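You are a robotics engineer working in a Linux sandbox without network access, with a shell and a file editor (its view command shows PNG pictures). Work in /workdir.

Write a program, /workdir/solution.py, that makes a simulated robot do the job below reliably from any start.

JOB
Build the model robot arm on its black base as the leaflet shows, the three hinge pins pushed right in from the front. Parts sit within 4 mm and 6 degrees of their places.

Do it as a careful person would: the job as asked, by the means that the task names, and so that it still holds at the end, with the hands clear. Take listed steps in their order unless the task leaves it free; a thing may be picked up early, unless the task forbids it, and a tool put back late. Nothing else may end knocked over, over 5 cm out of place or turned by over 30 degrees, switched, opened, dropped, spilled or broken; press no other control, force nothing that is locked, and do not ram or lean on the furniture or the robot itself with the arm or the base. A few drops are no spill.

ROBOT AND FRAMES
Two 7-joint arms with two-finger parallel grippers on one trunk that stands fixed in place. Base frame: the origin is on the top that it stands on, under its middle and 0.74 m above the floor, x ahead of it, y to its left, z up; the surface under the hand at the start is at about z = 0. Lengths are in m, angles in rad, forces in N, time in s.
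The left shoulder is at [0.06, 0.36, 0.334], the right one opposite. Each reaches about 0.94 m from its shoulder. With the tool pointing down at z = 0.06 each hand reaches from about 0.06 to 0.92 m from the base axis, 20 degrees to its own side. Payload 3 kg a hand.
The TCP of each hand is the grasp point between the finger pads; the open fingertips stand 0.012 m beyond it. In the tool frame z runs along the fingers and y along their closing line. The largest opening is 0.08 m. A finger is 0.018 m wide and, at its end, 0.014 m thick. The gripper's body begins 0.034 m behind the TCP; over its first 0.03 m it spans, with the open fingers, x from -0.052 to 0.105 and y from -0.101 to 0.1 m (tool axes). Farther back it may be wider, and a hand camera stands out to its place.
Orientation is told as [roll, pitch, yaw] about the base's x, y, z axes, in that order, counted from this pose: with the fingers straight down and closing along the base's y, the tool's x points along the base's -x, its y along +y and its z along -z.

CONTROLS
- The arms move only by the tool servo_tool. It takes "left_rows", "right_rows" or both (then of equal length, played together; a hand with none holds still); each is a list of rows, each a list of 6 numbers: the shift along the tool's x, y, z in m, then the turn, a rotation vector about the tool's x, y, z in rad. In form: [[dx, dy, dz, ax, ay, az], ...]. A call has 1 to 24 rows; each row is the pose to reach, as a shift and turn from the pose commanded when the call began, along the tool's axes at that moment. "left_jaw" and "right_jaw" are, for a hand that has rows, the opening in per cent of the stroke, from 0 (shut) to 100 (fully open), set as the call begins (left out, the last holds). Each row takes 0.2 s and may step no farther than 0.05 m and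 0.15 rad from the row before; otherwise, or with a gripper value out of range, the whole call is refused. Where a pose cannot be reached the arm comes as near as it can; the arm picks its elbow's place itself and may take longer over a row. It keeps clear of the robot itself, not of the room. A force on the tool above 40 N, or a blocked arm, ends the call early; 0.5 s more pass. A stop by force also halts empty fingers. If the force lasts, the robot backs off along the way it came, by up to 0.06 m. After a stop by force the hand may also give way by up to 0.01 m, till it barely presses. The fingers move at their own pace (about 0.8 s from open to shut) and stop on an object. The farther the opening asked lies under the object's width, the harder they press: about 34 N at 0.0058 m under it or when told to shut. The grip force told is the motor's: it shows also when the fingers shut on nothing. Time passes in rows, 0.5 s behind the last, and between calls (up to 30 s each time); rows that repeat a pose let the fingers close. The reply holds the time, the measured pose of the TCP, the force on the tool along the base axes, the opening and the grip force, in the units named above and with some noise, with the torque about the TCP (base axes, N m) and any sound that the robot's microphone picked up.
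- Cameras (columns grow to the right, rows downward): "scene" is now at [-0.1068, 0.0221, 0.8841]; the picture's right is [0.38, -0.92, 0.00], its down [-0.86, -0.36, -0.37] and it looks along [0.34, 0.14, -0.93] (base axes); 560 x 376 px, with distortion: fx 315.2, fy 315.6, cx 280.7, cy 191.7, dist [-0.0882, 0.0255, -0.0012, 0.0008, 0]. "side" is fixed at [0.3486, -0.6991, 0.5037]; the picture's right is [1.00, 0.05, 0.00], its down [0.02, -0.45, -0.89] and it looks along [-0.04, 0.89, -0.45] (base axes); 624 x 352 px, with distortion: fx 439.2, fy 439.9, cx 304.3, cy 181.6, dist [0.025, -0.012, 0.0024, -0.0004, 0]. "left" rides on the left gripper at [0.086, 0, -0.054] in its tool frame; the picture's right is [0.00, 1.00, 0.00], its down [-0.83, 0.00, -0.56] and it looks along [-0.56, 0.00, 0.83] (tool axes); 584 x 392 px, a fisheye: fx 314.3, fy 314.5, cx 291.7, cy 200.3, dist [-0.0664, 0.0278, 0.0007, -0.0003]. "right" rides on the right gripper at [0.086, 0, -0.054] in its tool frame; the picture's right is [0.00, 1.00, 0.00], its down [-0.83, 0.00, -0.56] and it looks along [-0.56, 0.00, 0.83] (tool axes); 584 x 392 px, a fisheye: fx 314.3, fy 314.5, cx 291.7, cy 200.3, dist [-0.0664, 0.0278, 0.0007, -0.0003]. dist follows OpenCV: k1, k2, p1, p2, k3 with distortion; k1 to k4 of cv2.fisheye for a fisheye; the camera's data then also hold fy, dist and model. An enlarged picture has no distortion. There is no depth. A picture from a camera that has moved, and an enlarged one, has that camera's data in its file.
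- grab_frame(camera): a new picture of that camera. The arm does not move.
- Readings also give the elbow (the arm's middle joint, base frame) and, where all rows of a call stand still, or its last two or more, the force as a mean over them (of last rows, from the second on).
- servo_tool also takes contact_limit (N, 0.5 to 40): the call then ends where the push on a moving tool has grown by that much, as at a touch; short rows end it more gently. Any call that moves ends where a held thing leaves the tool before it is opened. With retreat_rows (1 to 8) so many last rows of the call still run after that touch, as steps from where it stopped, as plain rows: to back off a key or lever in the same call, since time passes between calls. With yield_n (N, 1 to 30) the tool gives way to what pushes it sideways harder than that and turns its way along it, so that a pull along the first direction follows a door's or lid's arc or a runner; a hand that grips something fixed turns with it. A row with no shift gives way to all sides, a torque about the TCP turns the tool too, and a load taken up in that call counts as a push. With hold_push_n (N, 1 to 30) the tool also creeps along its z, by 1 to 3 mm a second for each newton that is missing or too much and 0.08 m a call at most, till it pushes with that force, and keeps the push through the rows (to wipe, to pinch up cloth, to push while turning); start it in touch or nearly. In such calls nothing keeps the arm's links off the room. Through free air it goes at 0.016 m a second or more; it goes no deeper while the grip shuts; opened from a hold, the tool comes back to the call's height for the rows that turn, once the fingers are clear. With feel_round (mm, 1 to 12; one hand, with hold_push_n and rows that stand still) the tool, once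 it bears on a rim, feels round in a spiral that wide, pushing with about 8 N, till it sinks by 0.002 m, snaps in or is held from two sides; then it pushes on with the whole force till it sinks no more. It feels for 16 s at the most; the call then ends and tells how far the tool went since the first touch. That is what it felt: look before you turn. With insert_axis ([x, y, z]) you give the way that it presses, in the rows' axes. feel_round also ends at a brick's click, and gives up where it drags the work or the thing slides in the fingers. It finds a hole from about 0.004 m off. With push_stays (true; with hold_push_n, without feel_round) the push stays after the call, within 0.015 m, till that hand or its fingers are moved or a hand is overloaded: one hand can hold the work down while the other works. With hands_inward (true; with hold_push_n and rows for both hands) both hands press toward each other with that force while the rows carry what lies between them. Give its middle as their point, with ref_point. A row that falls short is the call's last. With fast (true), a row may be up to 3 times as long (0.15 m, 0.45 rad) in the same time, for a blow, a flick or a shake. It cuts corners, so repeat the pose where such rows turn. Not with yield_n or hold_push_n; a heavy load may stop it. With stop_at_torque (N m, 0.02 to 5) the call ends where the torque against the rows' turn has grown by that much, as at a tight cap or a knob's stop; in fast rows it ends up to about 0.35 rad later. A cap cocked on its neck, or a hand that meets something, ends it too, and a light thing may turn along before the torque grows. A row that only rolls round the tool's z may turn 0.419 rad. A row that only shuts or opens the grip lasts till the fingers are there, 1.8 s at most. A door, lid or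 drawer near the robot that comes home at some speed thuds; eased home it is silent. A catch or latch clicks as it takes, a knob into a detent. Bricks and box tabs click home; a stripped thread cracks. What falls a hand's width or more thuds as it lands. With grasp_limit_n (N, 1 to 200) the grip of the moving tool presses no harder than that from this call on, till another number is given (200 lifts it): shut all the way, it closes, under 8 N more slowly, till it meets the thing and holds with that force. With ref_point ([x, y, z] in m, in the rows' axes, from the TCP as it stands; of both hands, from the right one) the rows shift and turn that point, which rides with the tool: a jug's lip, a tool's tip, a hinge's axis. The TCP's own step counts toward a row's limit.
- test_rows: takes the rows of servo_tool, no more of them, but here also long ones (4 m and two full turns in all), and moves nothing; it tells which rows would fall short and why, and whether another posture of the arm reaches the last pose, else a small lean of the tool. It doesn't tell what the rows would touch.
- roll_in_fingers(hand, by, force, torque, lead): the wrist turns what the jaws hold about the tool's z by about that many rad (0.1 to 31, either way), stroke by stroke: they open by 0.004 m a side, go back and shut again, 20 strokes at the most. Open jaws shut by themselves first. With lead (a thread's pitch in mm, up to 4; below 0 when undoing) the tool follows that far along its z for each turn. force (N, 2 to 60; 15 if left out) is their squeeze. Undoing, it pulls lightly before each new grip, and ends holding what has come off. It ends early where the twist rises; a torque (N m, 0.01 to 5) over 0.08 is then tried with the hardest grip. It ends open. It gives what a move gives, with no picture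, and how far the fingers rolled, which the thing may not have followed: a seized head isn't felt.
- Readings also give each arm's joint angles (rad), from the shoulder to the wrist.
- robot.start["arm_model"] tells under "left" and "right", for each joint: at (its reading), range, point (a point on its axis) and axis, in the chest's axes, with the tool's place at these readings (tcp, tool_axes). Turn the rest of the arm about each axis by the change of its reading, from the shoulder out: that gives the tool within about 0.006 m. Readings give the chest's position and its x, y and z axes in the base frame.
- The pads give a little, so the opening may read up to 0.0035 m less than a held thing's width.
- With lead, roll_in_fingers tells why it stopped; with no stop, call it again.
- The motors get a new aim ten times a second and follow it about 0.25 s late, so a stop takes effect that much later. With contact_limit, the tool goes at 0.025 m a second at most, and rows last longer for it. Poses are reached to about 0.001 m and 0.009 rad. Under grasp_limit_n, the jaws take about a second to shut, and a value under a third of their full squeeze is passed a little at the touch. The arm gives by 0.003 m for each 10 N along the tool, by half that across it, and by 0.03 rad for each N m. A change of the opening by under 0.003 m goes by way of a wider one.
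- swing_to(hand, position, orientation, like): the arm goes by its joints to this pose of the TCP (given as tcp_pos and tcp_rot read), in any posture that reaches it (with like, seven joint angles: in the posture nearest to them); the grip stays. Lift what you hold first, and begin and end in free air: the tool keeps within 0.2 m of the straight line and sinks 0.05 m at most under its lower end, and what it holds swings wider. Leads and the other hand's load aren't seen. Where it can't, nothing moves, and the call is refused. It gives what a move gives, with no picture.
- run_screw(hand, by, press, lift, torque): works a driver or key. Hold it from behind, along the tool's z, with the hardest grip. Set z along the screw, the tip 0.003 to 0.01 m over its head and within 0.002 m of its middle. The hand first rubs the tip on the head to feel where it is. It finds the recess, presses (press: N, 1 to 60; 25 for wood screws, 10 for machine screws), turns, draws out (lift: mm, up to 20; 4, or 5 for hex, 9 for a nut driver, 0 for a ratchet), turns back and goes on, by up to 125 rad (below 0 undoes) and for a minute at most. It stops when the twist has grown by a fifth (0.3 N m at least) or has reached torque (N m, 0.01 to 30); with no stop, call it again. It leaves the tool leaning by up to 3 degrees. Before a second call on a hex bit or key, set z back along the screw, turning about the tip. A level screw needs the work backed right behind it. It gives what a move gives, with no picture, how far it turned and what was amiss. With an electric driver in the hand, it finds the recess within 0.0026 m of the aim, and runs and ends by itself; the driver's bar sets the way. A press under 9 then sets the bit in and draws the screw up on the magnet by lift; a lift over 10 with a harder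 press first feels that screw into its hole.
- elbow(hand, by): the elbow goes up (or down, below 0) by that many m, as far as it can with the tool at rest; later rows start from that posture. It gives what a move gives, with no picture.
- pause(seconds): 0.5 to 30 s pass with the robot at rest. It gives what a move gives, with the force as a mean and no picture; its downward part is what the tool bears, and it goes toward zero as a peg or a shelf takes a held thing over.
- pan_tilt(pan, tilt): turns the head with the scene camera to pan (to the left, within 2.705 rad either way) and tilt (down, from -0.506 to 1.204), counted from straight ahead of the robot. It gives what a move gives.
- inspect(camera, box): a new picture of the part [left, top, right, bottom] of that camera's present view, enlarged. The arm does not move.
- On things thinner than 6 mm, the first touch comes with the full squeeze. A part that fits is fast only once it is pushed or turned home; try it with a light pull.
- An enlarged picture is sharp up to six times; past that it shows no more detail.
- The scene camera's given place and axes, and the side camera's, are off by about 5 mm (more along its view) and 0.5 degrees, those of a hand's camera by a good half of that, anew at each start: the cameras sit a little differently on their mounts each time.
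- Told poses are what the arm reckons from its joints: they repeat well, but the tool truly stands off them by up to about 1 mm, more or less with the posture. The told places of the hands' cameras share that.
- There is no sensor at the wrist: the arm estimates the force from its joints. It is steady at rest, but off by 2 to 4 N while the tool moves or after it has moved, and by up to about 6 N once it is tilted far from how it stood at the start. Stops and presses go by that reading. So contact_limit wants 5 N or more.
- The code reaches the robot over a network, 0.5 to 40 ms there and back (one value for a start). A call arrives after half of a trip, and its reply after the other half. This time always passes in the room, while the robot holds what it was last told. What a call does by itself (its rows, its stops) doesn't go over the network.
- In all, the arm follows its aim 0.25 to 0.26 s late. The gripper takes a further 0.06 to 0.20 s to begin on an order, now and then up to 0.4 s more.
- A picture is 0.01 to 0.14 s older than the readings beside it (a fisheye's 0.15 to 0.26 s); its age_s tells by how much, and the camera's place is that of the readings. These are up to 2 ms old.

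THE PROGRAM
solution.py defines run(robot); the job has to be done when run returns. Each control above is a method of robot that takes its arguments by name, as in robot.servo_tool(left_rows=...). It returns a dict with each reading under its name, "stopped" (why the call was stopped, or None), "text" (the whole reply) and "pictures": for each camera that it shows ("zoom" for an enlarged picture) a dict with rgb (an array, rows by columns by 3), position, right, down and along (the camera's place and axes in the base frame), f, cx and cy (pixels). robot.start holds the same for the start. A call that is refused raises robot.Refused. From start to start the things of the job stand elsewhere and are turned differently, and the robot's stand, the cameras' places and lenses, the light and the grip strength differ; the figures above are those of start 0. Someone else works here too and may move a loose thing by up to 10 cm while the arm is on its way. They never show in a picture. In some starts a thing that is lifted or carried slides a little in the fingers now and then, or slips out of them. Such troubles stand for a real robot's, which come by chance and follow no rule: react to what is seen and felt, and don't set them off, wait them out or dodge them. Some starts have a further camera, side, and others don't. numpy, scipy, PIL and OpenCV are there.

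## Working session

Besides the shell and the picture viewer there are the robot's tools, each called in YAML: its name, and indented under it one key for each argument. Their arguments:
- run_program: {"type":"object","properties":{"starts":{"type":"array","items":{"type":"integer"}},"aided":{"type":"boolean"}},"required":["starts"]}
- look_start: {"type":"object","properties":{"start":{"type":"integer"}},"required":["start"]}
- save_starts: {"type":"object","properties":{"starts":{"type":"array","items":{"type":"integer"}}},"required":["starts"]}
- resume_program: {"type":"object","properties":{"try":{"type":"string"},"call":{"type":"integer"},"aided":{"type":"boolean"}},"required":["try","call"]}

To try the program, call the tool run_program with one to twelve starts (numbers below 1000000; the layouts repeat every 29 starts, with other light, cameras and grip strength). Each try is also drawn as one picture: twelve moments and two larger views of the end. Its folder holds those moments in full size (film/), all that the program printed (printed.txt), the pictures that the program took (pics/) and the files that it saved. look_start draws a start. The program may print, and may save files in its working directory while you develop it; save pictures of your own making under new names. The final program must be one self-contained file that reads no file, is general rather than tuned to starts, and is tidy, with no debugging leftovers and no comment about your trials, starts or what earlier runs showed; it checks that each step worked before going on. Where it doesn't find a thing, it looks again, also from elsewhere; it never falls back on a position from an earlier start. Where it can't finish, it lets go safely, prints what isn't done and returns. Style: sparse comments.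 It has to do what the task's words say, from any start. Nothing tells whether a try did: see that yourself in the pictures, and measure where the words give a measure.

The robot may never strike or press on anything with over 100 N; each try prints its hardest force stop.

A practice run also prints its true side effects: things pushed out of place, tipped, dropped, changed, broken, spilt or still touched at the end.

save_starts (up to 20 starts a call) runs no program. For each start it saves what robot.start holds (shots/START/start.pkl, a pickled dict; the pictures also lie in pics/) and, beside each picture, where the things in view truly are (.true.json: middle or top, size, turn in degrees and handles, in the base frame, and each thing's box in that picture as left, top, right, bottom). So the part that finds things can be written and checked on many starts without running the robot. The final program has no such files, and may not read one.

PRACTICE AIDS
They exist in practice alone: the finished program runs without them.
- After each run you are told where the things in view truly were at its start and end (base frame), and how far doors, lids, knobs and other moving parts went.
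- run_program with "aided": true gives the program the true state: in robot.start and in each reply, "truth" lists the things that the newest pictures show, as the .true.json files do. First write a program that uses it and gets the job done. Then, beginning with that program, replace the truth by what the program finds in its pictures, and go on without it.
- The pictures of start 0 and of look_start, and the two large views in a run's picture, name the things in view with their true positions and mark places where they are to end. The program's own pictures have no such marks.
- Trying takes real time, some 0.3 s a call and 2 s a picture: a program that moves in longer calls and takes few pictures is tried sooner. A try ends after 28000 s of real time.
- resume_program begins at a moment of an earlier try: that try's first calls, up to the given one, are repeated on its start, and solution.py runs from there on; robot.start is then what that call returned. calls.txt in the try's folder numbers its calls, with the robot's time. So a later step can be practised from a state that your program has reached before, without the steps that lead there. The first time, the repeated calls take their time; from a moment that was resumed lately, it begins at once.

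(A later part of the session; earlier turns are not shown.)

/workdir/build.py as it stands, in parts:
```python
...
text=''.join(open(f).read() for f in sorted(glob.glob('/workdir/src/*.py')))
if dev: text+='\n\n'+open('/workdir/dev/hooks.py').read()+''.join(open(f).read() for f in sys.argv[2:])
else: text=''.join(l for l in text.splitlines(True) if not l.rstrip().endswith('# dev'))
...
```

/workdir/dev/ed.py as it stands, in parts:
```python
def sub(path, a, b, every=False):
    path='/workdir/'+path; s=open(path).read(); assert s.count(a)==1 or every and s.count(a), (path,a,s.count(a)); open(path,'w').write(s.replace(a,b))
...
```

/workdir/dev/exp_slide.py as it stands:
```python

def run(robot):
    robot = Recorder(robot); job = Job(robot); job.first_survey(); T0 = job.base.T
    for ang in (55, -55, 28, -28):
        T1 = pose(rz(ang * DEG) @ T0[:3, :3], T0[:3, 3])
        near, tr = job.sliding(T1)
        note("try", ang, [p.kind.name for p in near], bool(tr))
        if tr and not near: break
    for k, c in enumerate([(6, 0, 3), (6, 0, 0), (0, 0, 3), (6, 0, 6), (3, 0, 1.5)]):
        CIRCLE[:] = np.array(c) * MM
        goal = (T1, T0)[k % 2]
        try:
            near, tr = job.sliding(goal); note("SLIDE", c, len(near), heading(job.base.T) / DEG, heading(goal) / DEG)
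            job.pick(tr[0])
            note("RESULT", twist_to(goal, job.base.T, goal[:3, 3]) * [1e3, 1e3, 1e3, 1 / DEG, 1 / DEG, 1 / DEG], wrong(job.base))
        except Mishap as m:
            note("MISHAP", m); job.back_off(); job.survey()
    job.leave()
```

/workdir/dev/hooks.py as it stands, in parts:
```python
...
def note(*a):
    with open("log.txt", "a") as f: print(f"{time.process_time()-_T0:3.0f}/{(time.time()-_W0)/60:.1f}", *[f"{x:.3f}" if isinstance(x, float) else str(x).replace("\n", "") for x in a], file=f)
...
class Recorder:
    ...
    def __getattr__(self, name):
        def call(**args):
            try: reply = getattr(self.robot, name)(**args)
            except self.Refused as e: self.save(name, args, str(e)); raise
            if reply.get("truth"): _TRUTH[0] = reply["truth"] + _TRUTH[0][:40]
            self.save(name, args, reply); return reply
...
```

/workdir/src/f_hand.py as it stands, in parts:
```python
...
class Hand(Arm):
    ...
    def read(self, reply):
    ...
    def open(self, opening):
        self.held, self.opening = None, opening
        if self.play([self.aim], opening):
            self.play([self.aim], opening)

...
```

```bash
cd /workdir && cat src/j_handler.py
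```

```text
# ---------------------------------------------------------------- taking, fitting and checking parts

SLIDES = [(x, z, angle) for angle in (0, -9, 9, -18, 18, -28, 28) for x, z in ((0, 0), (0, 7), (7, 0), (-7, 0), (0, -7))]
SWAYS = [axis * angle * DEG for axis in np.eye(3) for angle in (-4, -2.6, -1.3, 1.3, 2.6, 4)]
OFFSETS = np.array([(0, 0.3), (0, 0.3), (0, 1.2), (1, 0.3), (-1, 0.3), (0, -0.8)]) * MM
NUDGES = np.array([(0, 0), (0, 1.5), (1.5, -1.5), (-3, 0)]) * MM
CIRCLE = np.array([6, 0, 3]) * MM
HOVER, STAGE = 6 * MM, 17 * MM
ON_MODEL = spread(1.5, 1.2)
DOT = Kind("spot to press", Shape([lathe([(1, 0), (1, 1)])]))
POKES = [Grip(pose(FINGERS_DOWN @ ry(-tilt * DEG)) @ at(-9 * np.sign(tilt), 0, -12), 0.0) for tilt in range(-90, 91, 10)]


def corners_of(parts):
    return np.vstack([part.corners for part in parts])


def doubt(guesses, views, step, depthwise):
    """How far a part may be off its host's mouth for all that the views tell; depthwise weighs the way in."""
    part, host = guesses = [Guess(g.shape, g.T, g.prior, g.about) for g in guesses]
    trace(guesses, views, MM, 200)
    way = host.T[:3, :3] @ step.way
    tip = part.T[:3, 3] + way * (part.shape.corners @ (way @ part.T[:3, :3])).max()
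    J = np.hstack([lever(tip - part.about), -lever(tip - host.about)])
    along = np.outer(way, way)
    W = block_diag(np.eye(3) - (1 - depthwise) * along, 25 * MM * (np.eye(3) - step.kind.round * along)) @ J
    return np.sqrt(np.trace(W @ inv(equations(guesses, views, MM)[0])[:12, :12] @ W.T))


class Handler(Planner):
    def approach(self, hand, reach):
        """Brings the hand to the start of a reach, with the other arm out of its way."""
        hand.reach = reach
        self.make_room(hand, self.swept(hand))
        self.travel(hand, reach.trail[0])
        self.assure(hand, [*reach.before, reach.T, *reach.after])
        hand.rest()

    def swept(self, hand, margin=10 * MM):
        return hand.filled(np.vstack([hand.reach.trail[::3], hand.reach.trail[-1]]), hand.gear, margin)

    def assure(self, hand, poses):
        """Makes sure that the robot will let the hand through these poses."""
        if not hand.reaches(poses):
            self.park(self.other(hand), self.swept(hand, 45 * MM))
            if not hand.reaches(poses):
                raise Mishap(f"the {hand.name} arm cannot follow its path")

    def lose(self, part):
        self.parts = [p for p in self.parts if p not in self.with_riders(part)]
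        raise Mishap(f"the {part.kind.name} is not where it should be")

    def spot(self, hand, part, reach):
        view = self.view(hand.camera, part.corners, [part], FIXED)
        guess = fit([Guess(part.kind.shape, part.T, ON_TABLE)], [view], reach)
        note("  spot", guess.score(), guess.seen, twist_to(part.T, guess.T, part.middle) * 1e3)  # dev
        keep("pick", [guess], [view], hand=hand.T)  # dev
        if guess.refuted():
            self.refuted.append(part)
            self.lose(part)
        part.T = guess.T
        return view

    def examine(self, part):
        """Looks at a part from the side to tell its ends and faces apart."""
        side = unit(np.cross(part.T[:3, 0], EZ))

        def dislike(eye):
            way, view = unit(eye - part.middle), self.planned_view(eye, part.corners, [part])
            seen, whole = (len(Edges(view.picture, part.kind.shape, part.T, MM, hiders).local) for hiders in (view.hiders, ()))
            return 6 * (abs(way @ side) - 0.7) ** 2 + 6 * (way[2] - 0.7) ** 2 + 5 * (1 - seen / whole)

        hand, part.examined = self.observer(self.hands, part.middle, dislike), True
        if hand:
            view = self.spot(hand, part, 8 * MM)
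            guesses = [fit([Guess(part.kind.shape, part.T @ twin, ON_TABLE)], [view], 4 * MM, 1500) for twin in part.kind.twins]
            note("  twins", [(round(g.score(), 2), round(g.score(lambda e: e.rim >= 0), 2)) for g in guesses])  # dev
            keep("twins", [max(guesses, key=Guess.support)], [view], hand=hand.T)  # dev
            part.T = max(guesses, key=lambda guess: guess.score() + guess.score(lambda e: e.rim >= 0)).T

    def pick(self, transfer):
        """Takes the part and tells so, unless it lies so differently that a new plan is called for."""
        hand, reach, part, planned = transfer.hand, transfer.take, transfer.part, transfer.part.T
        hand.open(reach.opening)
        self.approach(hand, reach)
        self.spot(hand, part, 8 * MM)
        if apart(part.T, planned, 4, 5):
            hand.back_out()
            return False
        near = blend(reach.before[0], reach.T, 0.35)
        hand.way_out = [part.T @ inv(planned) @ reach.before[0]]
        hand.move(hand.way_out[0], part.T @ inv(planned) @ near, step=8 * MM)
        hand.rest()
        self.spot(hand, part, 4 * MM)
        change = part.T @ inv(planned)
        hand.settle(change @ near, unit((reach.before[0] - reach.T)[:3, 3]))
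        hand.move(change @ reach.T, step=4 * MM, contact_limit=10)
        hand.shut(part, transfer.grip)
        part.outward, hand.way_out = UP, [change @ T for T in reach.after]
        (self.slide if part.kind is BASE else Hand.back_out)(hand)
        return hand.held

    def slide(self, hand):
        """Drags the base, which is too heavy to lift; going in small circles lets it turn with little force."""
        base, start, end = hand.held, hand.aim, hand.way_out[0]
        self.slides += 1
        t = np.linspace(0, 1, int(np.dot(gap(start, end), (1 / MM, 1 / DEG)) * 0.8) + 16)
        swell = np.minimum(np.minimum(t, 1 - t) * len(t) / 5, 1)
        circling = swell[:, None] * (rz(np.arange(len(t)) * 0.75) @ CIRCLE)
        try:
            for k in range(0, len(t), 12):  # dev
                hand.move(*[shifted(blend(start, end, s), off) for s, off in zip(t[k:k + 12], circling[k:k + 12])])  # dev
            if 0:  # dev
              hand.move(*[shifted(blend(start, end, s), off) for s, off in zip(t, circling)])
        finally:
            hand.way_out = [hand.aim @ inv(end) @ hand.way_out[1]]
            hand.open(STROKE / 1.5)
            base.T = pose(rz(heading(base.T)), base.T[:3, 3] * [1, 1, 0])
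        hand.back_out()
        self.spot(hand, base, 20 * MM)

    def swaying(self, part):
        """A guess at a part of the model, which rocks in its joints, and the poses that it may have rocked to."""
        if part.kind is BASE:
            return Guess(BASE.shape, part.T, spread([2, 2, 0.7], [0.3, 0.3, 1.5])), []
        foot = apply(self.base.T, 50 * MM * EZ)
        sway = lever(part.middle - foot)[:, 3:] * 2 * DEG
        return (Guess(part.kind.shape, part.T, inv(inv(spread(1, 1)) + sway @ sway.T)),
                [twisted(part.T, np.r_[0, 0, 0, self.base.T[:3, :3] @ angles], foot) for angles in SWAYS])

    def snap(self, hand, cameras, parts, border=8 * MM):
        """Views of the part in the hand and, if there is one, of its host."""
        if not hand.holds:
            raise Mishap(f"the {hand.held.kind.name} has left the fingers")
        return [self.view(camera, corners_of(parts), parts, HAND_CAMERA if camera is hand.camera else OTHER_CAMERA, border)
                for camera in cameras]

    def measure(self, hand, parts, views, least=0.72):
        """Fits the held part, which may have slid in the fingers, and its host to the views."""
        part, *hosts = parts
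        axes, pads = hand.T[:3, :3], apply(hand.T, PAD_MIDDLE * EZ)
        held = (Guess(part.kind.shape, part.T, spread([1.5, 0.4, 1.5], [0.6, 2.5, 0.6], axes), pads),
                [twisted(part.T, np.r_[axes @ (x, 0, z) * MM, axes[:, 1] * angle * DEG], pads) for x, z, angle in SLIDES[1:]])
        guesses, alternatives = zip(held, *map(self.swaying, hosts))
        guesses = refit(guesses, views, alternatives, (least, 0.8))
        note("  align", [(round(g.score(), 2), g.seen) for g in guesses], "held", np.kron(np.eye(2), axes.T) @ twist_to(part.T, guesses[0].T, pads) * 1e3, "host", hosts and twist_to(hosts[0].T, guesses[1].T, hosts[0].middle) * 1e3, wrong(*[Part(p.kind, g.T) for p, g in zip(parts, guesses)]))  # dev
        keep("align " + part.kind.name, *LAST, hand=hand.T)  # dev
        return guesses

    def accept(self, hand, parts, guesses):
        if any(guess.refuted(0.5) for guess in guesses):
            raise Mishap(f"the {hand.held.kind.name} or its seat does not look as it should")
        for part, guess in zip(parts, guesses):
            self.shift(part, guess.T)
        hand.grip = Grip(inv(hand.held.T) @ hand.T, hand.grip.width, hand.grip.cost)

    def sits_as_planned(self, transfer):
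        hand, parts = transfer.hand, [transfer.hand.held]
        self.accept(hand, parts, self.measure(hand, parts, self.snap(hand, [hand.camera], parts, 18 * MM), np.inf))
        return not apart(hand.grip.T, transfer.grip.T, 3.5, 4)

    def second_opinion(self, hands, parts, rate, reserved=()):
        """A view of a part and its host from where it leaves least doubt, as rate tells; none if no hand gets there."""
        points = corners_of(parts)
        hand = self.observer(hands, (points.min(0) + points.max(0)) / 2,
                             lambda eye: 3 / MM * rate([self.planned_view(eye, points, parts)]), reserved)
        return [self.view(hand.camera, points, parts, OTHER_CAMERA)] if hand else []

    def align(self, hand, step, looks):
        """Measures the held part against its host with its own camera, and with the other from where it helps most."""
        parts = [hand.held, self.host(step)]
        views = self.snap(hand, [hand.camera], parts)
        guesses = self.measure(hand, parts, views)
        for look in range(2):
            if look < looks or doubt(guesses, views, step, 0.3) > 0.65 * MM:
                views += self.second_opinion([self.other(hand)], parts, lambda more: doubt(guesses, views + more, step, 0.3),
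                                             [self.swept(hand)])
                guesses = self.measure(hand, parts, views)
        note("  doubt", doubt(guesses, views, step, 0.3) / MM)  # dev
        self.accept(hand, parts, guesses)

    def seat_pose(self, hand, step, short):
        """The tool's pose that has the held part that far short of its place."""
        return shifted(step.kind.nearest(self.goal(step), hand.held.T) @ hand.grip.T, -short * self.way(step))

    def short(self, part, step):
        return (self.goal(step)[:3, 3] - part.T[:3, 3]) @ self.way(step)

    def across(self, step):
        return self.host(step).T[:3, :3] @ np.eye(3)[step.way == 0].T

    def remeasure(self, hand, parts):
        hand.rest()
        self.accept(hand, parts, self.measure(hand, parts, self.snap(hand, self.cameras(parts), parts)))

    def push_home(self, hand, step):
        """Slides the held part in, by stages where the model could be pushed over; tells whether it got home."""
        parts, way, stalls = [hand.held, self.host(step)], self.way(step), 0
        while stalls < len(NUDGES):
            before, rest = self.short(hand.held, step), self.goal(step)
            travel = STAGE if step.level and before > STAGE + 3 * MM else before + 1.5 * MM
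            hand.play(straight(hand.aim, shifted(hand.aim, travel * way), 2.5 * MM), contact_limit=5 + stalls)
            if step.level or stalls or not hand.holds:
                self.remeasure(hand, parts)
            now, given = self.short(hand.held, step), (self.goal(step) - rest)[:3, 3] @ way
            note("  short", now * 1e3, "given", given * 1e3, "push", hand.force @ way, wrong(*parts))  # dev
            if now < (3 if step.level or stalls else 1.2) * MM:
                return True
            at_mouth = now > step.depth - 3 * MM
            if at_mouth or now > before - 1.5 * MM or given > 7 * MM:
                ease = self.across(step) @ NUDGES[stalls] * step.level - (max(given, 0) + 2 * MM) * way
                hand.move(shifted(hand.aim, ease), step=2.5 * MM)
                self.shift(parts[1], shifted(parts[1].T, -max(given, 0) * way))
                self.remeasure(hand, parts)
                stalls = len(NUDGES) if at_mouth else stalls + 1
        hand.move(shifted(hand.aim, (self.short(hand.held, step) - step.depth - HOVER) * way), step=4 * MM)
        return False

    def seat(self, hand, step):
        """Lines the held part up before its seat and slides it in, a little to each side if it will not go."""
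        start = hand.aim
        for attempt, offset in enumerate(OFFSETS):
            for _ in range(3):
                hover = self.seat_pose(hand, step, step.depth + HOVER)
                hand.way_out = [hover, start]
                hand.move(hover, step=5 * MM, contact_limit=10)
                hand.rest()
                self.align(hand, step, 1 + (attempt == 1))
                if not apart(hover, self.seat_pose(hand, step, step.depth + HOVER), 4, 4):
                    break
            home = self.seat_pose(hand, step, 0)
            self.assure(hand, [home, home @ inv(hand.reach.T) @ hand.reach.after[0]])
            hand.settle(shifted(self.seat_pose(hand, step, step.depth + 2.5 * MM), self.across(step) @ offset), -self.way(step))
            if self.push_home(hand, step):
                return
        raise Mishap(f"the {step.title} does not go in")

    def release(self, hand):
        hand.way_out = [hand.aim @ inv(hand.reach.T) @ T for T in hand.reach.after]
        hand.open(hand.reach.opening)
        hand.back_out()

    def insert(self, transfer):
        hand, part, step = transfer.hand, transfer.hand.held, transfer.goal.step
        self.approach(hand, transfer.put)
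        if self.sits_as_planned(transfer):
            self.seat(hand, step)
            part.step, part.T, hand.held = step, step.kind.nearest(part.T, self.goal(step)), None
            self.release(hand)
            hand.open(STROKE)
            self.confirm(step)

    def set_down(self, transfer):
        hand, part = transfer.hand, transfer.hand.held
        self.approach(hand, transfer.put)
        if self.sits_as_planned(transfer):
            goal = part.kind.nearest(transfer.goal.T, part.T)
            T = goal @ hand.grip.T
            hand.way_out = [shifted(T, DOWN_TO_TABLE), hand.aim]
            hand.move(hand.way_out[0])
            hand.settle(shifted(T, 7 * MM * EZ), EZ)
            for _ in range(3):
                if hand.T[2, 3] > T[2, 3] + MM:
                    hand.play(straight(hand.aim, shifted(T, -2 * MM * EZ), 1.5 * MM), contact_limit=5)
            part.T, part.moves, hand.held = goal, part.moves + 1, None
            self.release(hand)
            self.spot(hand, part, 8 * MM)

    def weigh_up(self, step, views):
        """Measures a fitted part against its host, wherever along its way in it may be."""
        part, host = self.fitted(step), self.host(step)
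        for _ in range(2):
            home = step.kind.nearest(self.goal(step), part.T)
            own = (Guess(step.kind.shape, shifted(home, -self.way(step) * self.short(part, step)), ON_MODEL),
                   [shifted(home, -self.way(step) * s) for s in np.arange(0, step.depth, 5 * MM)])
            guesses, alternatives = zip(own, self.swaying(host))
            guesses = refit(guesses, views, alternatives, (np.inf, 0.8))
            if guesses[1].refuted(0.5):
                break
            self.shift(host, guesses[1].T)
        if not any(guess.refuted(0.5) for guess in guesses):
            self.shift(part, guesses[0].T)
        keep("after " + step.title, *LAST)  # dev
        note("  check", step.title, [(round(g.score(), 2), g.seen) for g in guesses], "doubt", doubt(guesses, views, step, 1) / MM, "rel", twist_to(step.place, step.kind.nearest(inv(host.T) @ part.T, step.place), step.place[:3, 3]) * 1e3, wrong(part, host))  # dev
        return guesses

    def sits(self, step, shift, angle):
        return not apart(step.kind.nearest(self.fitted(step).T, self.goal(step)), self.goal(step), shift, angle)

    def look_over(self, step):
        """Finds out how a fitted part sits; if the cameras leave doubt where they are, one goes to a better place."""
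        parts = [self.fitted(step), self.host(step)]
        views = [self.view(camera, corners_of(parts), parts, OTHER_CAMERA) for camera in self.cameras(parts)]
        guesses = self.weigh_up(step, views) if views else [Guess(step.kind.shape, parts[0].T, ON_MODEL), self.swaying(parts[1])[0]]
        if views and any(guess.refuted() for guess in guesses):
            views = []
        if doubt(guesses, views, step, 1) > MM or not self.sits(step, 2.5, 5):
            views += self.second_opinion(self.hands, parts, lambda more: doubt(guesses, views + more, step, 1))
            if views:
                own, host = self.weigh_up(step, views)
                if host.refuted(0.5):
                    raise Mishap("the model is not where it was")
                if own.refuted(0.5):
                    self.lose(parts[0])

    def press(self, step):
        """Pushes a part the rest of its way with closed fingers."""
        part, way = self.fitted(step), self.way(step)
        travel = self.short(part, step) + 10 * MM
        outer = next((p for p in self.with_riders(part)[::-1] if self.way(p.step) @ way > 0.9))
        heel = outer.T[:3, 3] + way * (((outer.corners - outer.T[:3, 3]) @ way).min() - 3 * MM)
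        spot = Part(DOT, pose(swing_between(EZ, -way), heel))
        transfers = cheapest([(0, [(Visit(space, spot, -10 * MM * way, False, POKES),)])
                              for space in self.spaces(self.standing(), None)], 9)[1]
        part.presses += 1
        note("PRESS", step.title, self.short(part, step) * 1e3, transfers and (transfers[0].hand.name, transfers[0].put.T[:3, 2], transfers[0].put.cost))  # dev
        if transfers:
            hand, reach = transfers[0].hand, transfers[0].put
            hand.open(0.0)
            self.approach(hand, reach)
            hand.way_out = reach.before[::-1]
            hand.move(*reach.before[1:], reach.T, step=5 * MM, contact_limit=8)
            hand.play(straight(hand.aim, shifted(reach.T, travel * way), 1.2 * MM), contact_limit=4 + part.presses)
            hand.move(reach.T, step=3 * MM)
            hand.back_out()
            hand.open(STROKE)

    def confirm(self, step):
        """Checks a fitted part, presses it home if it stands short, and has it fitted anew if it sits wrong."""
        part, slack = self.fitted(step), 1.6 if step.kind is FOREARM else 1.0
        self.look_over(step)
        while step.level and part.presses < 4 and self.short(part, step) > (slack + 0.4 * part.presses) * MM:
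            self.press(step)
            self.look_over(step)
        if not self.sits(step, 3.5, 6) and self.with_riders(part) == [part]:
            note("UNFIT", step.title)  # dev
            part.step, part.outward = None, -self.way(step) * (step.depth + HOVER)
```

```bash
cd /workdir && python - <<'E'
exec(open('dev/ed.py').read())
sub('dev/hooks.py',"""        def call(**args):
""","""        def call(**args):
            if time.time() - _W0 > 65 * 60: note("WALL CAP"); raise SystemExit
""")
E
python build.py dev dev/exp_slide.py && cat src/f_hand.py src/k_job.py
```

```text
2702 lines


# ---------------------------------------------------------------- hands and cameras

MOUNT = pose(np.array([[0, 1, 0], [-0.8279, 0, -0.5609], [-0.5609, 0, 0.8279]]).T, (0.086, 0, -0.054))


class Mishap(Exception):
    """Something did not go as planned; the step starts again from what is there now."""


def camera_pose(data):
    R = Rotation.from_matrix(np.array([data["right"], data["down"], data["along"]]).T).as_matrix()
    return pose(R, data["position"])


class Camera:
    """told is the pose that the robot reports; told @ fix is where the camera really sits."""

    def __init__(self, robot, name):
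        self.robot, self.name, self.lens = robot, name, robot.start["pictures"][name]
        self.size = np.array(self.lens["rgb"].shape[1::-1])
        self.told, self.fix = camera_pose(self.lens), np.eye(4)

    @property
    def eye(self):
        return (self.told @ self.fix)[:3, 3]

    def turn(self, pan, tilt):
        self.robot.pan_tilt(pan=pan, tilt=tilt)

    def pixels(self, points):
        lens, v = self.lens, apply(inv(self.told @ self.fix), points)
        side = np.hypot(v[:, 0], v[:, 1]) + 1e-9
        angle, k = np.arctan2(side, v[:, 2]), lens["dist"]
        if lens.get("model") == "fisheye":
            r = angle * np.polyval([*k[::-1], 1], angle ** 2)
        else:
            r = np.tan(np.minimum(angle, 1.0))
            r *= 1 + k[0] * r ** 2 + k[1] * r ** 4
        return lens["f"] * v[:, :2] * (r / side)[:, None] + (lens["cx"], lens["cy"])

    def shows(self, points):
        uv = self.pixels(points)
        return ((uv > 0) & (uv < self.size)).all(1)

    def enlarged(self, middle, half):
        half = np.clip(half, self.size.min() / 12, self.size / 2 - 1)
        middle = np.clip(middle, half + 0.5, self.size - half - 0.5)
        reply = self.robot.inspect(camera=self.name, box=np.r_[middle - half, middle + half].tolist())
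        data = reply["pictures"]["zoom"]
        self.told = camera_pose(data)
        return Picture(data["rgb"], self.told @ self.fix, data["f"], (data["cx"], data["cy"]))

    def zoom(self, points, border):
        """An enlarged picture of the place where the points are."""
        uv = self.pixels(points).clip(0, self.size)
        border *= self.lens["f"] / norm(points.mean(0) - self.eye)
        return self.enlarged((uv.min(0) + uv.max(0)) / 2, np.ptp(uv, axis=0) / 2 + border)

    def overview(self, low, high, pixel=0.8 * MM):
        """Enlarged pictures of the table from low to high, joined as if the camera looked straight down."""
        self.told = camera_pose(self.robot.grab_frame(camera=self.name)["pictures"][self.name])
        width, height = ((np.array(high) - low) / pixel).astype(int)
        whole = Picture(np.zeros((height, width, 3), np.float32), pose(rx(np.pi), self.eye), self.eye[2] / pixel,
                        (self.eye[:2] - (low[0], high[1])) * (1, -1) / pixel)
        whole.blind = np.ones((height, width), bool)
        ground = self.pixels(whole.ground(np.mgrid[:width:25, :height:25].reshape(2, -1).T))
        tiles = (4, 4) if self.name == "scene" else (3, 2)
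        half = self.size / tiles / 2
        for index in np.ndindex(*tiles):
            middle = (2 * np.array(index) + 1) * half
            if (abs(ground - middle) < half).all(1).any():
                tile = self.enlarged(middle, 1.06 * half)
                warp = tile.matrix @ inv(whole.matrix)
                rgba = cv2.warpPerspective(np.dstack([tile.rgb, np.full_like(tile.rgb[..., 0], 255)]), warp, (width, height),
                                           flags=cv2.INTER_LINEAR | cv2.WARP_INVERSE_MAP)
                fresh, shared = (rgba[..., 3] == 255) & whole.blind, (rgba[..., 3] == 255) & ~whole.blind
                gain = np.median((whole.rgb[shared] + 1) / (rgba[shared, :3] + 1.0), axis=0) if shared.sum() > 99 else 1
                whole.rgb[fresh], whole.blind[fresh] = rgba[fresh, :3] * gain, False
        whole.rgb *= 130 / np.median(whole.rgb[~whole.blind, 1])
        return whole


class Hand(Arm):
    def __init__(self, robot, name):
        super().__init__(robot.start, name)
        self.robot, self.camera = robot, Camera(robot, name)
        self.held = self.grip = None
        self.opening, self.way_out, self.wake, self.reach = STROKE, [], [], None
        self.read(robot.start)
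        self.aim = self.T

    def read(self, reply):
        name = self.name
        self.T = pose(Rotation.from_euler("xyz", reply[name + "_tcp_rot"]).as_matrix() @ FINGERS_DOWN,
                      reply[name + "_tcp_pos"])
        self.q, self.width = np.array(reply[name + "_joint angles"]), reply[name + "_grip_width"]
        self.force = np.array(reply.get(name + "_mean force", reply[name + "_contact_force"]))
        self.camera.told = self.T @ MOUNT
        if self.held:
            self.held.T = self.T @ inv(self.grip.T)
        return reply["stopped"]

    @property
    def gear(self):
        balls = hand_balls(self.width, self.side)
        return np.vstack([balls, load_balls(self.held.kind.shape, inv(self.grip.T))]) if self.held else balls

    def rows(self, poses):
        steps = inv(self.aim) @ np.array(poses)
        return {self.name + "_rows": np.c_[steps[:, :3, 3], rotvec(steps[:, :3, :3])].tolist()}

    def reaches(self, poses):
        return "fall short" not in self.robot.test_rows(**self.rows(poses))["text"]

    def play(self, poses, opening=None, **options):
        """Moves through poses, one a row; returns why it was stopped, if it was."""
        if opening is not None:
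            options[self.name + "_jaw"] = float(np.clip(100 * opening / STROKE, 0, 100))
        for k in range(0, len(poses), 24):
            reply = self.robot.servo_tool(**self.rows(poses[k:k + 24]), **options)
            stopped = self.read(reply) or ("out of reach" if "out of reach" in reply["text"] else None)
            note("play", self.name, len(poses[k:k + 24]), options, "err", twist_to(poses[k:k + 24][-1], self.T, self.T[:3, 3]) * 1e3, "F", self.force, "M", reply[self.name + "_wrist_torque"], "w", self.width, stopped or "", odd(reply))  # dev
            self.aim = self.T if stopped else poses[k:k + 24][-1]
            if stopped:
                return stopped
        return None

    def move(self, *poses, step=20 * MM, **options):
        stopped = self.play(through([self.aim, *poses], step)[1:], **options)
        if stopped:
            raise Mishap(f"the {self.name} hand did not get through: {stopped}")

    def settle(self, T, away):
        """Comes to T by a last step long enough for the motors to take it in full."""
        self.move(twisted(T, np.r_[2.4 * MM * away, 0.024 * away], T[:3, 3]), T, step=12 * MM)

    def rest(self):
        self.read(self.robot.pause(seconds=0.5))

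    def open(self, opening):
        self.held, self.opening = None, opening
        if self.play([self.aim], opening):
            self.play([self.aim], opening)

    def shut(self, part, grip):
        self.play([self.aim], 0.0)
        self.held, self.grip = part, grip
        if not self.holds:
            raise Mishap(f"the {part.kind.name} is not in the grip")

    @property
    def holds(self):
        return self.held is not None and -5 * MM < self.width - self.grip.width < 4 * MM

    def back_out(self):
        """Returns to free air from a tight place."""
        poses, self.way_out = self.way_out, []
        if poses:
            self.move(*poses, step=10 * MM)
        self.reach = None

    def stands_at(self, q):
        off = norm(np.subtract(*self.balls(np.array([self.q, q]), self.gear)[0]), axis=1)
        return off.max() < 60 * MM and off[len(self.radii):].max() < 10 * MM

    def swing(self, q, halvings=3):
        T, self.wake = self.tool(q), [self.q] + self.wake[:9]
        angles = Rotation.from_matrix(T[:3, :3] @ FINGERS_DOWN).as_euler("xyz")
        try:
            reply = self.robot.swing_to(hand=self.name, position=T[:3, 3].tolist(), orientation=angles.tolist(),
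                                        like=q.tolist())
        except self.robot.Refused:
            note("halved", halvings, self.name, self.q.round(3).tolist(), q.round(3).tolist())  # dev
            if not halvings:
                raise
            for via in ((self.q + q) / 2, q):
                self.swing(via, halvings - 1)
            return
        stopped = self.read(reply)
        self.aim = self.T if stopped else T
        note("swing", self.name, "t", reply["time"], "dq", (self.q - q).round(2), "err", twist_to(T, self.T, self.T[:3, 3]) * 1e3, stopped or "")  # dev
        if stopped:
            raise Mishap(f"the {self.name} arm was stopped: {stopped}")


# ---------------------------------------------------------------- the job

UNLOCKED = [step for step in LEAFLET if step.kind in (PIN, MOTOR, FOREARM, STYLUS)]


class Job(Handler):
    def advance(self):
        """Makes one transfer."""
        if self.lacking([BASE]):
            raise Mishap("the base is not to be seen")
        for part in self.standing():
            if not part.examined:
                self.examine(part)
        transfer, *_ = self.plan() or [None]
        if not transfer:
            raise Mishap(f"no way to fit the {self.undone()[0].title}")
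        note("STEP", self.undone()[0].title, "|", transfer.part.kind.name, transfer.hand.name, "fit" if transfer.goal.step else "aside", transfer.take.T[:3, 2], transfer.put.T[:3, 2], "skew", transfer.take.skew, transfer.goal.middle)  # dev
        if transfer.hand.held or self.pick(transfer):
            (self.insert if transfer.goal.step else self.set_down)(transfer)

    def review(self):
        """Checks all that may have worked loose, and again if something had to be pressed."""
        steps, presses = UNLOCKED, -1
        while not self.undone() and presses < (presses := sum(part.presses for part in self.parts)):
            note("REVIEW")  # dev
            for step in steps:
                self.confirm(step)
            steps = [step for step in steps if step.level]

    def back_off(self):
        """Brings both hands into free air; a part that has left the fingers has to be found again."""
        for hand in self.hands:
            hand.rest()
            hand.shunned += [hand.reach.T] if hand.reach else []
            if not hand.holds:
                self.parts = [part for part in self.parts if part is not hand.held]
                hand.open(hand.opening)
            hand.back_out()

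    def build(self):
        if self.surveyed:
            self.back_off()
            self.survey()
        else:
            self.first_survey()
        for _ in range(3 * len(LEAFLET)):
            self.review()
            if not self.undone():
                return
            self.advance()

    def leave(self):
        """Puts down what is still held and parks both arms."""
        self.back_off()
        for hand in self.hands * 3:
            if hand.held and (transfers := self.riddance(hand)):
                self.set_down(transfers[0])
        for hand in self.hands:
            if hand.held:
                above = hand.aim
                hand.play(straight(above, shifted(above, -above[2, 3] * EZ), 4 * MM), contact_limit=6)
                hand.open(min(hand.width + 12 * MM, STROKE))
                hand.move(above)
            self.travel(hand, PARKED)

    def persist(self, action, tries):
        for _ in range(tries):
            try:
                return action()
            except (Mishap, self.robot.Refused, np.linalg.LinAlgError) as mishap:
                note("MISHAP", mishap)  # dev
                print("Trying again:", mishap)


def run(robot):
    robot = Recorder(robot)  # dev
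    job = Job(robot)
    job.persist(job.build, 20)
    job.persist(job.leave, 3)
    for step in LEAFLET:
        if not job.fitted(step) or step in UNLOCKED and not job.sits(step, 4, 6):
            print("Not done:", step.title)
    finale(job)  # dev
```

run_program:
  starts: [12,17]
  aided: true

```text
start 12: the program ran to its end; ended at 274 s after 231 calls; force stops 2, the hardest at 40 N; side effects: none; picture: runs/031_start12/film.png
truly, at the start (base frame, m): model base middle [0.3, 0.085, 0.032], turned 0.0 degrees; dial ring middle [0.136, 0.056, 0.005], turned 128.0 degrees; turret middle [0.207, 0.299, 0.035], turned 71.0 degrees; lower arm middle [0.367, 0.223, 0.01], turned -92.0 degrees; elbow housing middle [0.371, 0.321, 0.045], turned 161.0 degrees; forearm middle [0.443, 0.085, 0.016], turned -84.0 degrees; wrist housing middle [0.204, -0.078, 0.018], turned -122.0 degrees; hinge pin middle [0.32, -0.088, 0.014], turned -111.0 degrees; hinge pin middle [0.301, -0.135, 0.014], turned -111.0 degrees; hinge pin middle [0.284, -0.181, 0.014], turned -111.0 degrees; axis motor middle [0.497, -0.299, 0.02], turned 150.0 degrees; axis motor middle [0.517, -0.137, 0.02], turned 48.0 degrees; axis motor middle [0.455, -0.022, 0.02], turned 166.0 degrees; tool flange middle [0.317, -0.018, 0.018], turned -29.0 degrees; stylus middle [0.405, -0.297, 0.046], turned -90.0 degrees; leaflet middle [0.641, 0.119, 0.133], turned -93.0 degrees
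truly, at the end (base frame, m): model base middle [0.297, 0.088, 0.032], turned -13.0 degrees; dial ring middle [0.136, 0.056, 0.005], turned 128.0 degrees; turret middle [0.207, 0.299, 0.035], turned 71.0 degrees; lower arm middle [0.367, 0.223, 0.01], turned -92.0 degrees; elbow housing middle [0.371, 0.321, 0.045], turned 161.0 degrees; forearm middle [0.443, 0.085, 0.016], turned -84.0 degrees; wrist housing middle [0.204, -0.078, 0.018], turned -122.0 degrees; hinge pin middle [0.32, -0.088, 0.014], turned -111.0 degrees; hinge pin middle [0.301, -0.135, 0.014], turned -111.0 degrees; hinge pin middle [0.284, -0.181, 0.014], turned -111.0 degrees; axis motor middle [0.497, -0.299, 0.02], turned 150.0 degrees; axis motor middle [0.517, -0.137, 0.02], turned 48.0 degrees; axis motor middle [0.455, -0.022, 0.02], turned 166.0 degrees; tool flange middle [0.317, -0.018, 0.018], turned -29.0 degrees; stylus middle [0.405, -0.297, 0.046], turned -90.0 degrees

start 17: the program ran to its end; ended at 278 s after 227 calls; force stops 0; side effects: none; picture: runs/031_start17/film.png
truly, at the start (base frame, m): model base middle [0.294, 0.408, 0.032], turned -91.0 degrees; dial ring middle [0.243, 0.609, 0.005], turned 85.0 degrees; turret middle [0.163, 0.51, 0.035], turned -173.0 degrees; lower arm middle [0.378, 0.591, 0.01], turned -100.0 degrees; elbow housing middle [0.324, 0.758, 0.045], turned -157.0 degrees; forearm middle [0.009, 0.185, 0.016], turned 118.0 degrees; wrist housing middle [0.219, -0.024, 0.018], turned -14.0 degrees; hinge pin middle [0.34, 0.21, 0.014], turned -97.0 degrees; hinge pin middle [0.333, 0.159, 0.014], turned -97.0 degrees; hinge pin middle [0.327, 0.11, 0.014], turned -97.0 degrees; axis motor middle [0.396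, 0.498, 0.02], turned 22.0 degrees; axis motor middle [0.219, 0.275, 0.02], turned -27.0 degrees; axis motor middle [0.151, 0.252, 0.02], turned 87.0 degrees; tool flange middle [0.154, 0.2, 0.018], turned 103.0 degrees; stylus middle [0.421, 0.005, 0.046], turned -86.0 degrees; leaflet middle [0.569, 0.43, 0.133], turned -86.0 degrees
truly, at the end (base frame, m): model base middle [0.295, 0.406, 0.032], turned -83.0 degrees; dial ring middle [0.243, 0.609, 0.005], turned 85.0 degrees; turret middle [0.163, 0.51, 0.035], turned -173.0 degrees; lower arm middle [0.378, 0.591, 0.01], turned -100.0 degrees; elbow housing middle [0.324, 0.758, 0.045], turned -157.0 degrees; forearm middle [0.009, 0.185, 0.016], turned 118.0 degrees; wrist housing middle [0.219, -0.024, 0.018], turned -14.0 degrees; hinge pin middle [0.34, 0.21, 0.014], turned -97.0 degrees; hinge pin middle [0.333, 0.159, 0.014], turned -97.0 degrees; hinge pin middle [0.327, 0.11, 0.014], turned -97.0 degrees; axis motor middle [0.396, 0.498, 0.02], turned 22.0 degrees; axis motor middle [0.219, 0.275, 0.02], turned -27.0 degrees; axis motor middle [0.151, 0.252, 0.02], turned 87.0 degrees; tool flange middle [0.154, 0.2, 0.018], turned 103.0 degrees; stylus middle [0.421, 0.005, 0.046], turned -86.0 degrees
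```

```bash
cd /workdir && for s in 12 17; do echo == $s; grep -E "SLIDE|RESULT|MISHAP|try|play .* 12 |play .*stop|force" runs/031_start$s/log.txt | cut -c1-210; done
```

```text
== 12
 20/2.7 try 55 ['tool flange'] True
 20/2.7 try -55 [] True
 20/2.7 SLIDE (6, 0, 3) 0 0.027 -54.973
 20/3.4 play left 12 {} err [ 2.52 -0.88 -1.56  2.14 -4.88  6.96] F [ 9.4 -5.3 -2.4] M [0.03, 0.09, 0.21] w 0.024  
 20/3.4 play left 12 {} err [ -4.44   7.35  -1.23   4.6    1.64 178.19] F [-1.5  2.6  0.5] M [-0.24, 0.38, -0.01] w 0.024 stopped in row 4 (left hand): the force on the tool passed its limit at 40 N (the readin
 20/3.4 MISHAP the left hand did not get through: stopped in row 4 (left hand): the force on the tool passed its limit at 40 N (the readings are from after the stop); the commanded pose is now the measured one
 22/3.9 SLIDE (6, 0, 0) 0 -11.173 0.027
 22/4.3 play right 12 {} err [  4.68  -5.58   0.12  -1.43   0.11 -16.6 ] F [  5.4 -14.6   1.9] M [0.28, -0.06, -0.39] w 0.024  
 22/4.4 play right 12 {} err [ -2.04   3.68  -0.24   1.85  -3.8  -11.83] F [-3.8 10.2  0.9] M [-0.05, 0.26, -0.51] w 0.024  
 22/4.5 RESULT [-4.03  0.17  0.19  0.11  0.67 -2.15] wrong [-0.2  0.6 -0.4]
 22/4.5 SLIDE (0, 0, 3) 0 -2.118 -54.973
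 22/4.9 play right 12 {} err [-0.07 -0.37 -2.39  1.29  3.93 14.51] F [-2.5 -2.4 -5.4] M [0.14, -0.22, 0.37] w 0.026  
 22/5.0 play right 12 {} err [ 0.95 -1.96 -1.65 -0.89  0.58 16.01] F [-0.3 -6.8  0.7] M [-0.03, -0.17, 0.4] w 0.029  
 22/5.1 play right 12 {} err [ 0.94 -2.07 -1.02 -1.15 -0.02 13.51] F [ 0.2 -9.6  0.6] M [-0.06, 0.19, 0.29] w 0.030  
 22/5.1 play right 12 {} err [ 1.33 -3.38 -0.88  0.1   1.97  8.01] F [ -0.2 -12.2  -0.6] M [-0.1, -0.14, 0.25] w 0.031  
 22/5.2 play right 12 {} err [ 3.77 -3.22  1.85  1.97 -3.53 -6.48] F [-0.3  1.  -0.4] M [-0.13, -0.03, -0.14] w 0.000 stopped in row 12 (right hand): the force on the tool passed its limit at 40 N (the readings
 22/5.2 MISHAP the right hand did not get through: stopped in row 12 (right hand): the force on the tool passed its limit at 40 N (the readings are from after the stop); the commanded pose is now the measured o
 24/5.7 SLIDE (6, 0, 6) 0 -8.920 0.027
 24/6.1 play right 12 {} err [ 2.24 -3.88 -4.18 -1.72  2.29 -6.89] F [ 6.5 -8.4  0.2] M [-0.06, 0.05, -0.29] w 0.024  
 24/6.2 play right 12 {} err [-2.79  1.46 -2.7   3.06  3.2  -0.21] F [-7.2  7.7 -8. ] M [0.12, 0.21, -0.24] w 0.024  
 24/6.3 play right 12 {} err [-0.92 -4.57 -0.25  0.75  3.64 -6.52] F [ -6.4 -14.    4.4] M [-0.14, -0.43, -0.33] w 0.024  
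 25/6.5 RESULT [-3.36  0.66  0.3   0.07  0.18 -1.  ] wrong [ 0.4  0.2 -0.4]
 25/6.5 SLIDE (3, 0, 1.5) 0 -0.974 -54.973
 25/7.0 play left 12 {} err [ 1.34 -1.42 -1.27  0.85  1.14 20.54] F [ 3.4 -6.3  0.6] M [-0.18, -0.02, 0.91] w 0.026  
 25/7.1 play left 12 {} err [-0.46  2.41 -1.2   4.26  0.7  12.02] F [-1.9  9.9 -1.2] M [-0.27, -0.13, 0.47] w 0.028  
 25/7.1 play left 12 {} err [-1.77 -2.89 -0.85  2.38 -1.13  8.52] F [-0.9 -8.2 -1. ] M [-0.1, 0.31, 0.62] w 0.030  
 25/7.2 play left 12 {} err [ 1.12  2.75 -0.66  4.94 -2.44 15.  ] F [2.4 9.2 0.7] M [-0.32, -0.07, 0.45] w 0.031  
 25/7.3 play left 12 {} err [-1.31 -0.65  0.57  3.74 -1.87  1.49] F [-5.6  2.3  3.5] M [-0.22, -0.13, 0.08] w 0.032  
 25/7.4 MISHAP the base is not where it should be
== 17
 25/3.5 try 55 [] True
 25/3.5 SLIDE (6, 0, 3) 0 -90.965 -35.965
 25/4.0 play right 12 {} err [  6.22  -3.27  -2.05  -1.96  -3.26 -24.73] F [ 8.1 -9.5  0.6] M [0.11, -0.14, -0.66] w 0.024  
 25/4.1 play right 12 {} err [ -3.45   3.31  -0.97   2.24  -0.84 -13.62] F [-5.1  8.   0.6] M [0.14, -0.1, -0.55] w 0.024  
 25/4.1 play right 12 {} err [ 0.94 -3.11 -0.66 -4.11 -4.87 -7.86] F [ -2.  -15.6   2.8] M [-0.12, -0.18, -0.41] w 0.024  
 25/4.2 play right 12 {} err [  1.29   2.65   0.04   5.09  -1.07 -11.46] F [ 4.8  7.6 -0.8] M [-0.26, 0.12, -0.32] w 0.024  
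 25/4.3 play right 12 {} err [ -2.2    0.61   2.72   1.32  -2.16 -21.34] F [ -6.7 -13.2   8.8] M [-0.05, -0.08, -0.69] w 0.025  
 26/4.4 RESULT [ 0.77 -1.11 -0.33 -0.18 -0.29 -3.79] wrong [-0.6  0.2 -0. ]
 26/4.4 SLIDE (6, 0, 0) 0 -39.756 -90.965
 26/4.8 play right 12 {} err [ 3.15 -2.84 -0.23 -5.71  1.8  17.76] F [  2.9 -12.8   3. ] M [-0.09, -0.31, 0.53] w 0.025  
 26/4.9 play right 12 {} err [-2.58  3.54 -0.31 -1.38  2.89 22.58] F [-1.4  9.1  0. ] M [0.12, 0.08, 0.64] w 0.025  
 26/4.9 play right 12 {} err [-1.52 -1.85 -0.36 -8.83  0.04 17.74] F [ -3.1 -14.6   3.1] M [0.13, 0.11, 0.62] w 0.024  
 26/5.0 play right 12 {} err [ 1.61  2.39 -0.14  3.07  0.93 14.56] F [4.4 7.4 0.4] M [0.25, 0.02, 0.28] w 0.024  
 26/5.2 RESULT [ 0.5  -0.56  0.17 -0.39  0.17  5.81] wrong [-0.6 -0.6 -0.5]
 26/5.2 SLIDE (0, 0, 3) 0 -85.161 -35.965
 26/5.5 play right 12 {} err [ -0.56   0.06  -2.53  -4.02  -3.28 -19.66] F [-2.8 -2.8 -7.6] M [0.18, -0.12, -0.82] w 0.027  
 26/5.6 play right 12 {} err [ -0.96   0.87  -2.08   3.04  -0.04 -12.47] F [-4.2  1.  -5.9] M [-0.03, -0.26, -0.63] w 0.030  
 26/5.7 play right 12 {} err [ -1.25   1.26  -1.34   3.63   2.39 -15.27] F [-3.3  1.1 -3.5] M [-0.29, 0.16, -0.36] w 0.031  
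 26/5.7 play right 12 {} err [-2.46  1.54 -1.01 -0.71  0.91 -3.07] F [-4.2  2.4 -4.7] M [0.1, 0.14, -0.15] w 0.032  
 26/5.9 MISHAP the base is not where it should be
 29/6.5 SLIDE (6, 0, 6) 0 -82.850 -90.965
 29/7.0 play right 12 {} err [  3.93  -4.58  -5.31 -11.83  -3.13   5.35] F [ 4.9 -7.5 -1.2] M [-0.22, -0.28, 0.46] w 0.024  
 29/7.2 RESULT [ 2.68 -0.01 -0.37 -0.28  0.19  2.42] wrong [-0.2 -0.1  0. ]
 29/7.2 SLIDE (3, 0, 1.5) 0 -88.544 -35.965
 29/7.6 play right 12 {} err [  0.51  -2.44  -1.    -2.18  -3.21 -21.21] F [-0.9 -9.9  0.5] M [0.18, -0.32, -0.62] w 0.026  
 29/7.6 play right 12 {} err [ -1.04   1.95  -1.18   2.68  -1.19 -10.07] F [ 1.5  8.9 -0.6] M [-0.16, 0.0, -0.33] w 0.029  
 29/7.7 play right 12 {} err [-2.83 -2.97 -1.15 -7.36 -1.58 -6.23] F [ -6.3 -16.9   3.1] M [0.16, -0.26, -0.34] w 0.031  
 29/7.8 play right 12 {} err [-0.63  1.53 -1.14  0.92  0.59 -5.79] F [ 1.6 -0.5  1.3] M [-0.34, 0.18, -0.16] w 0.032  
 29/8.0 MISHAP the base is not where it should be
```

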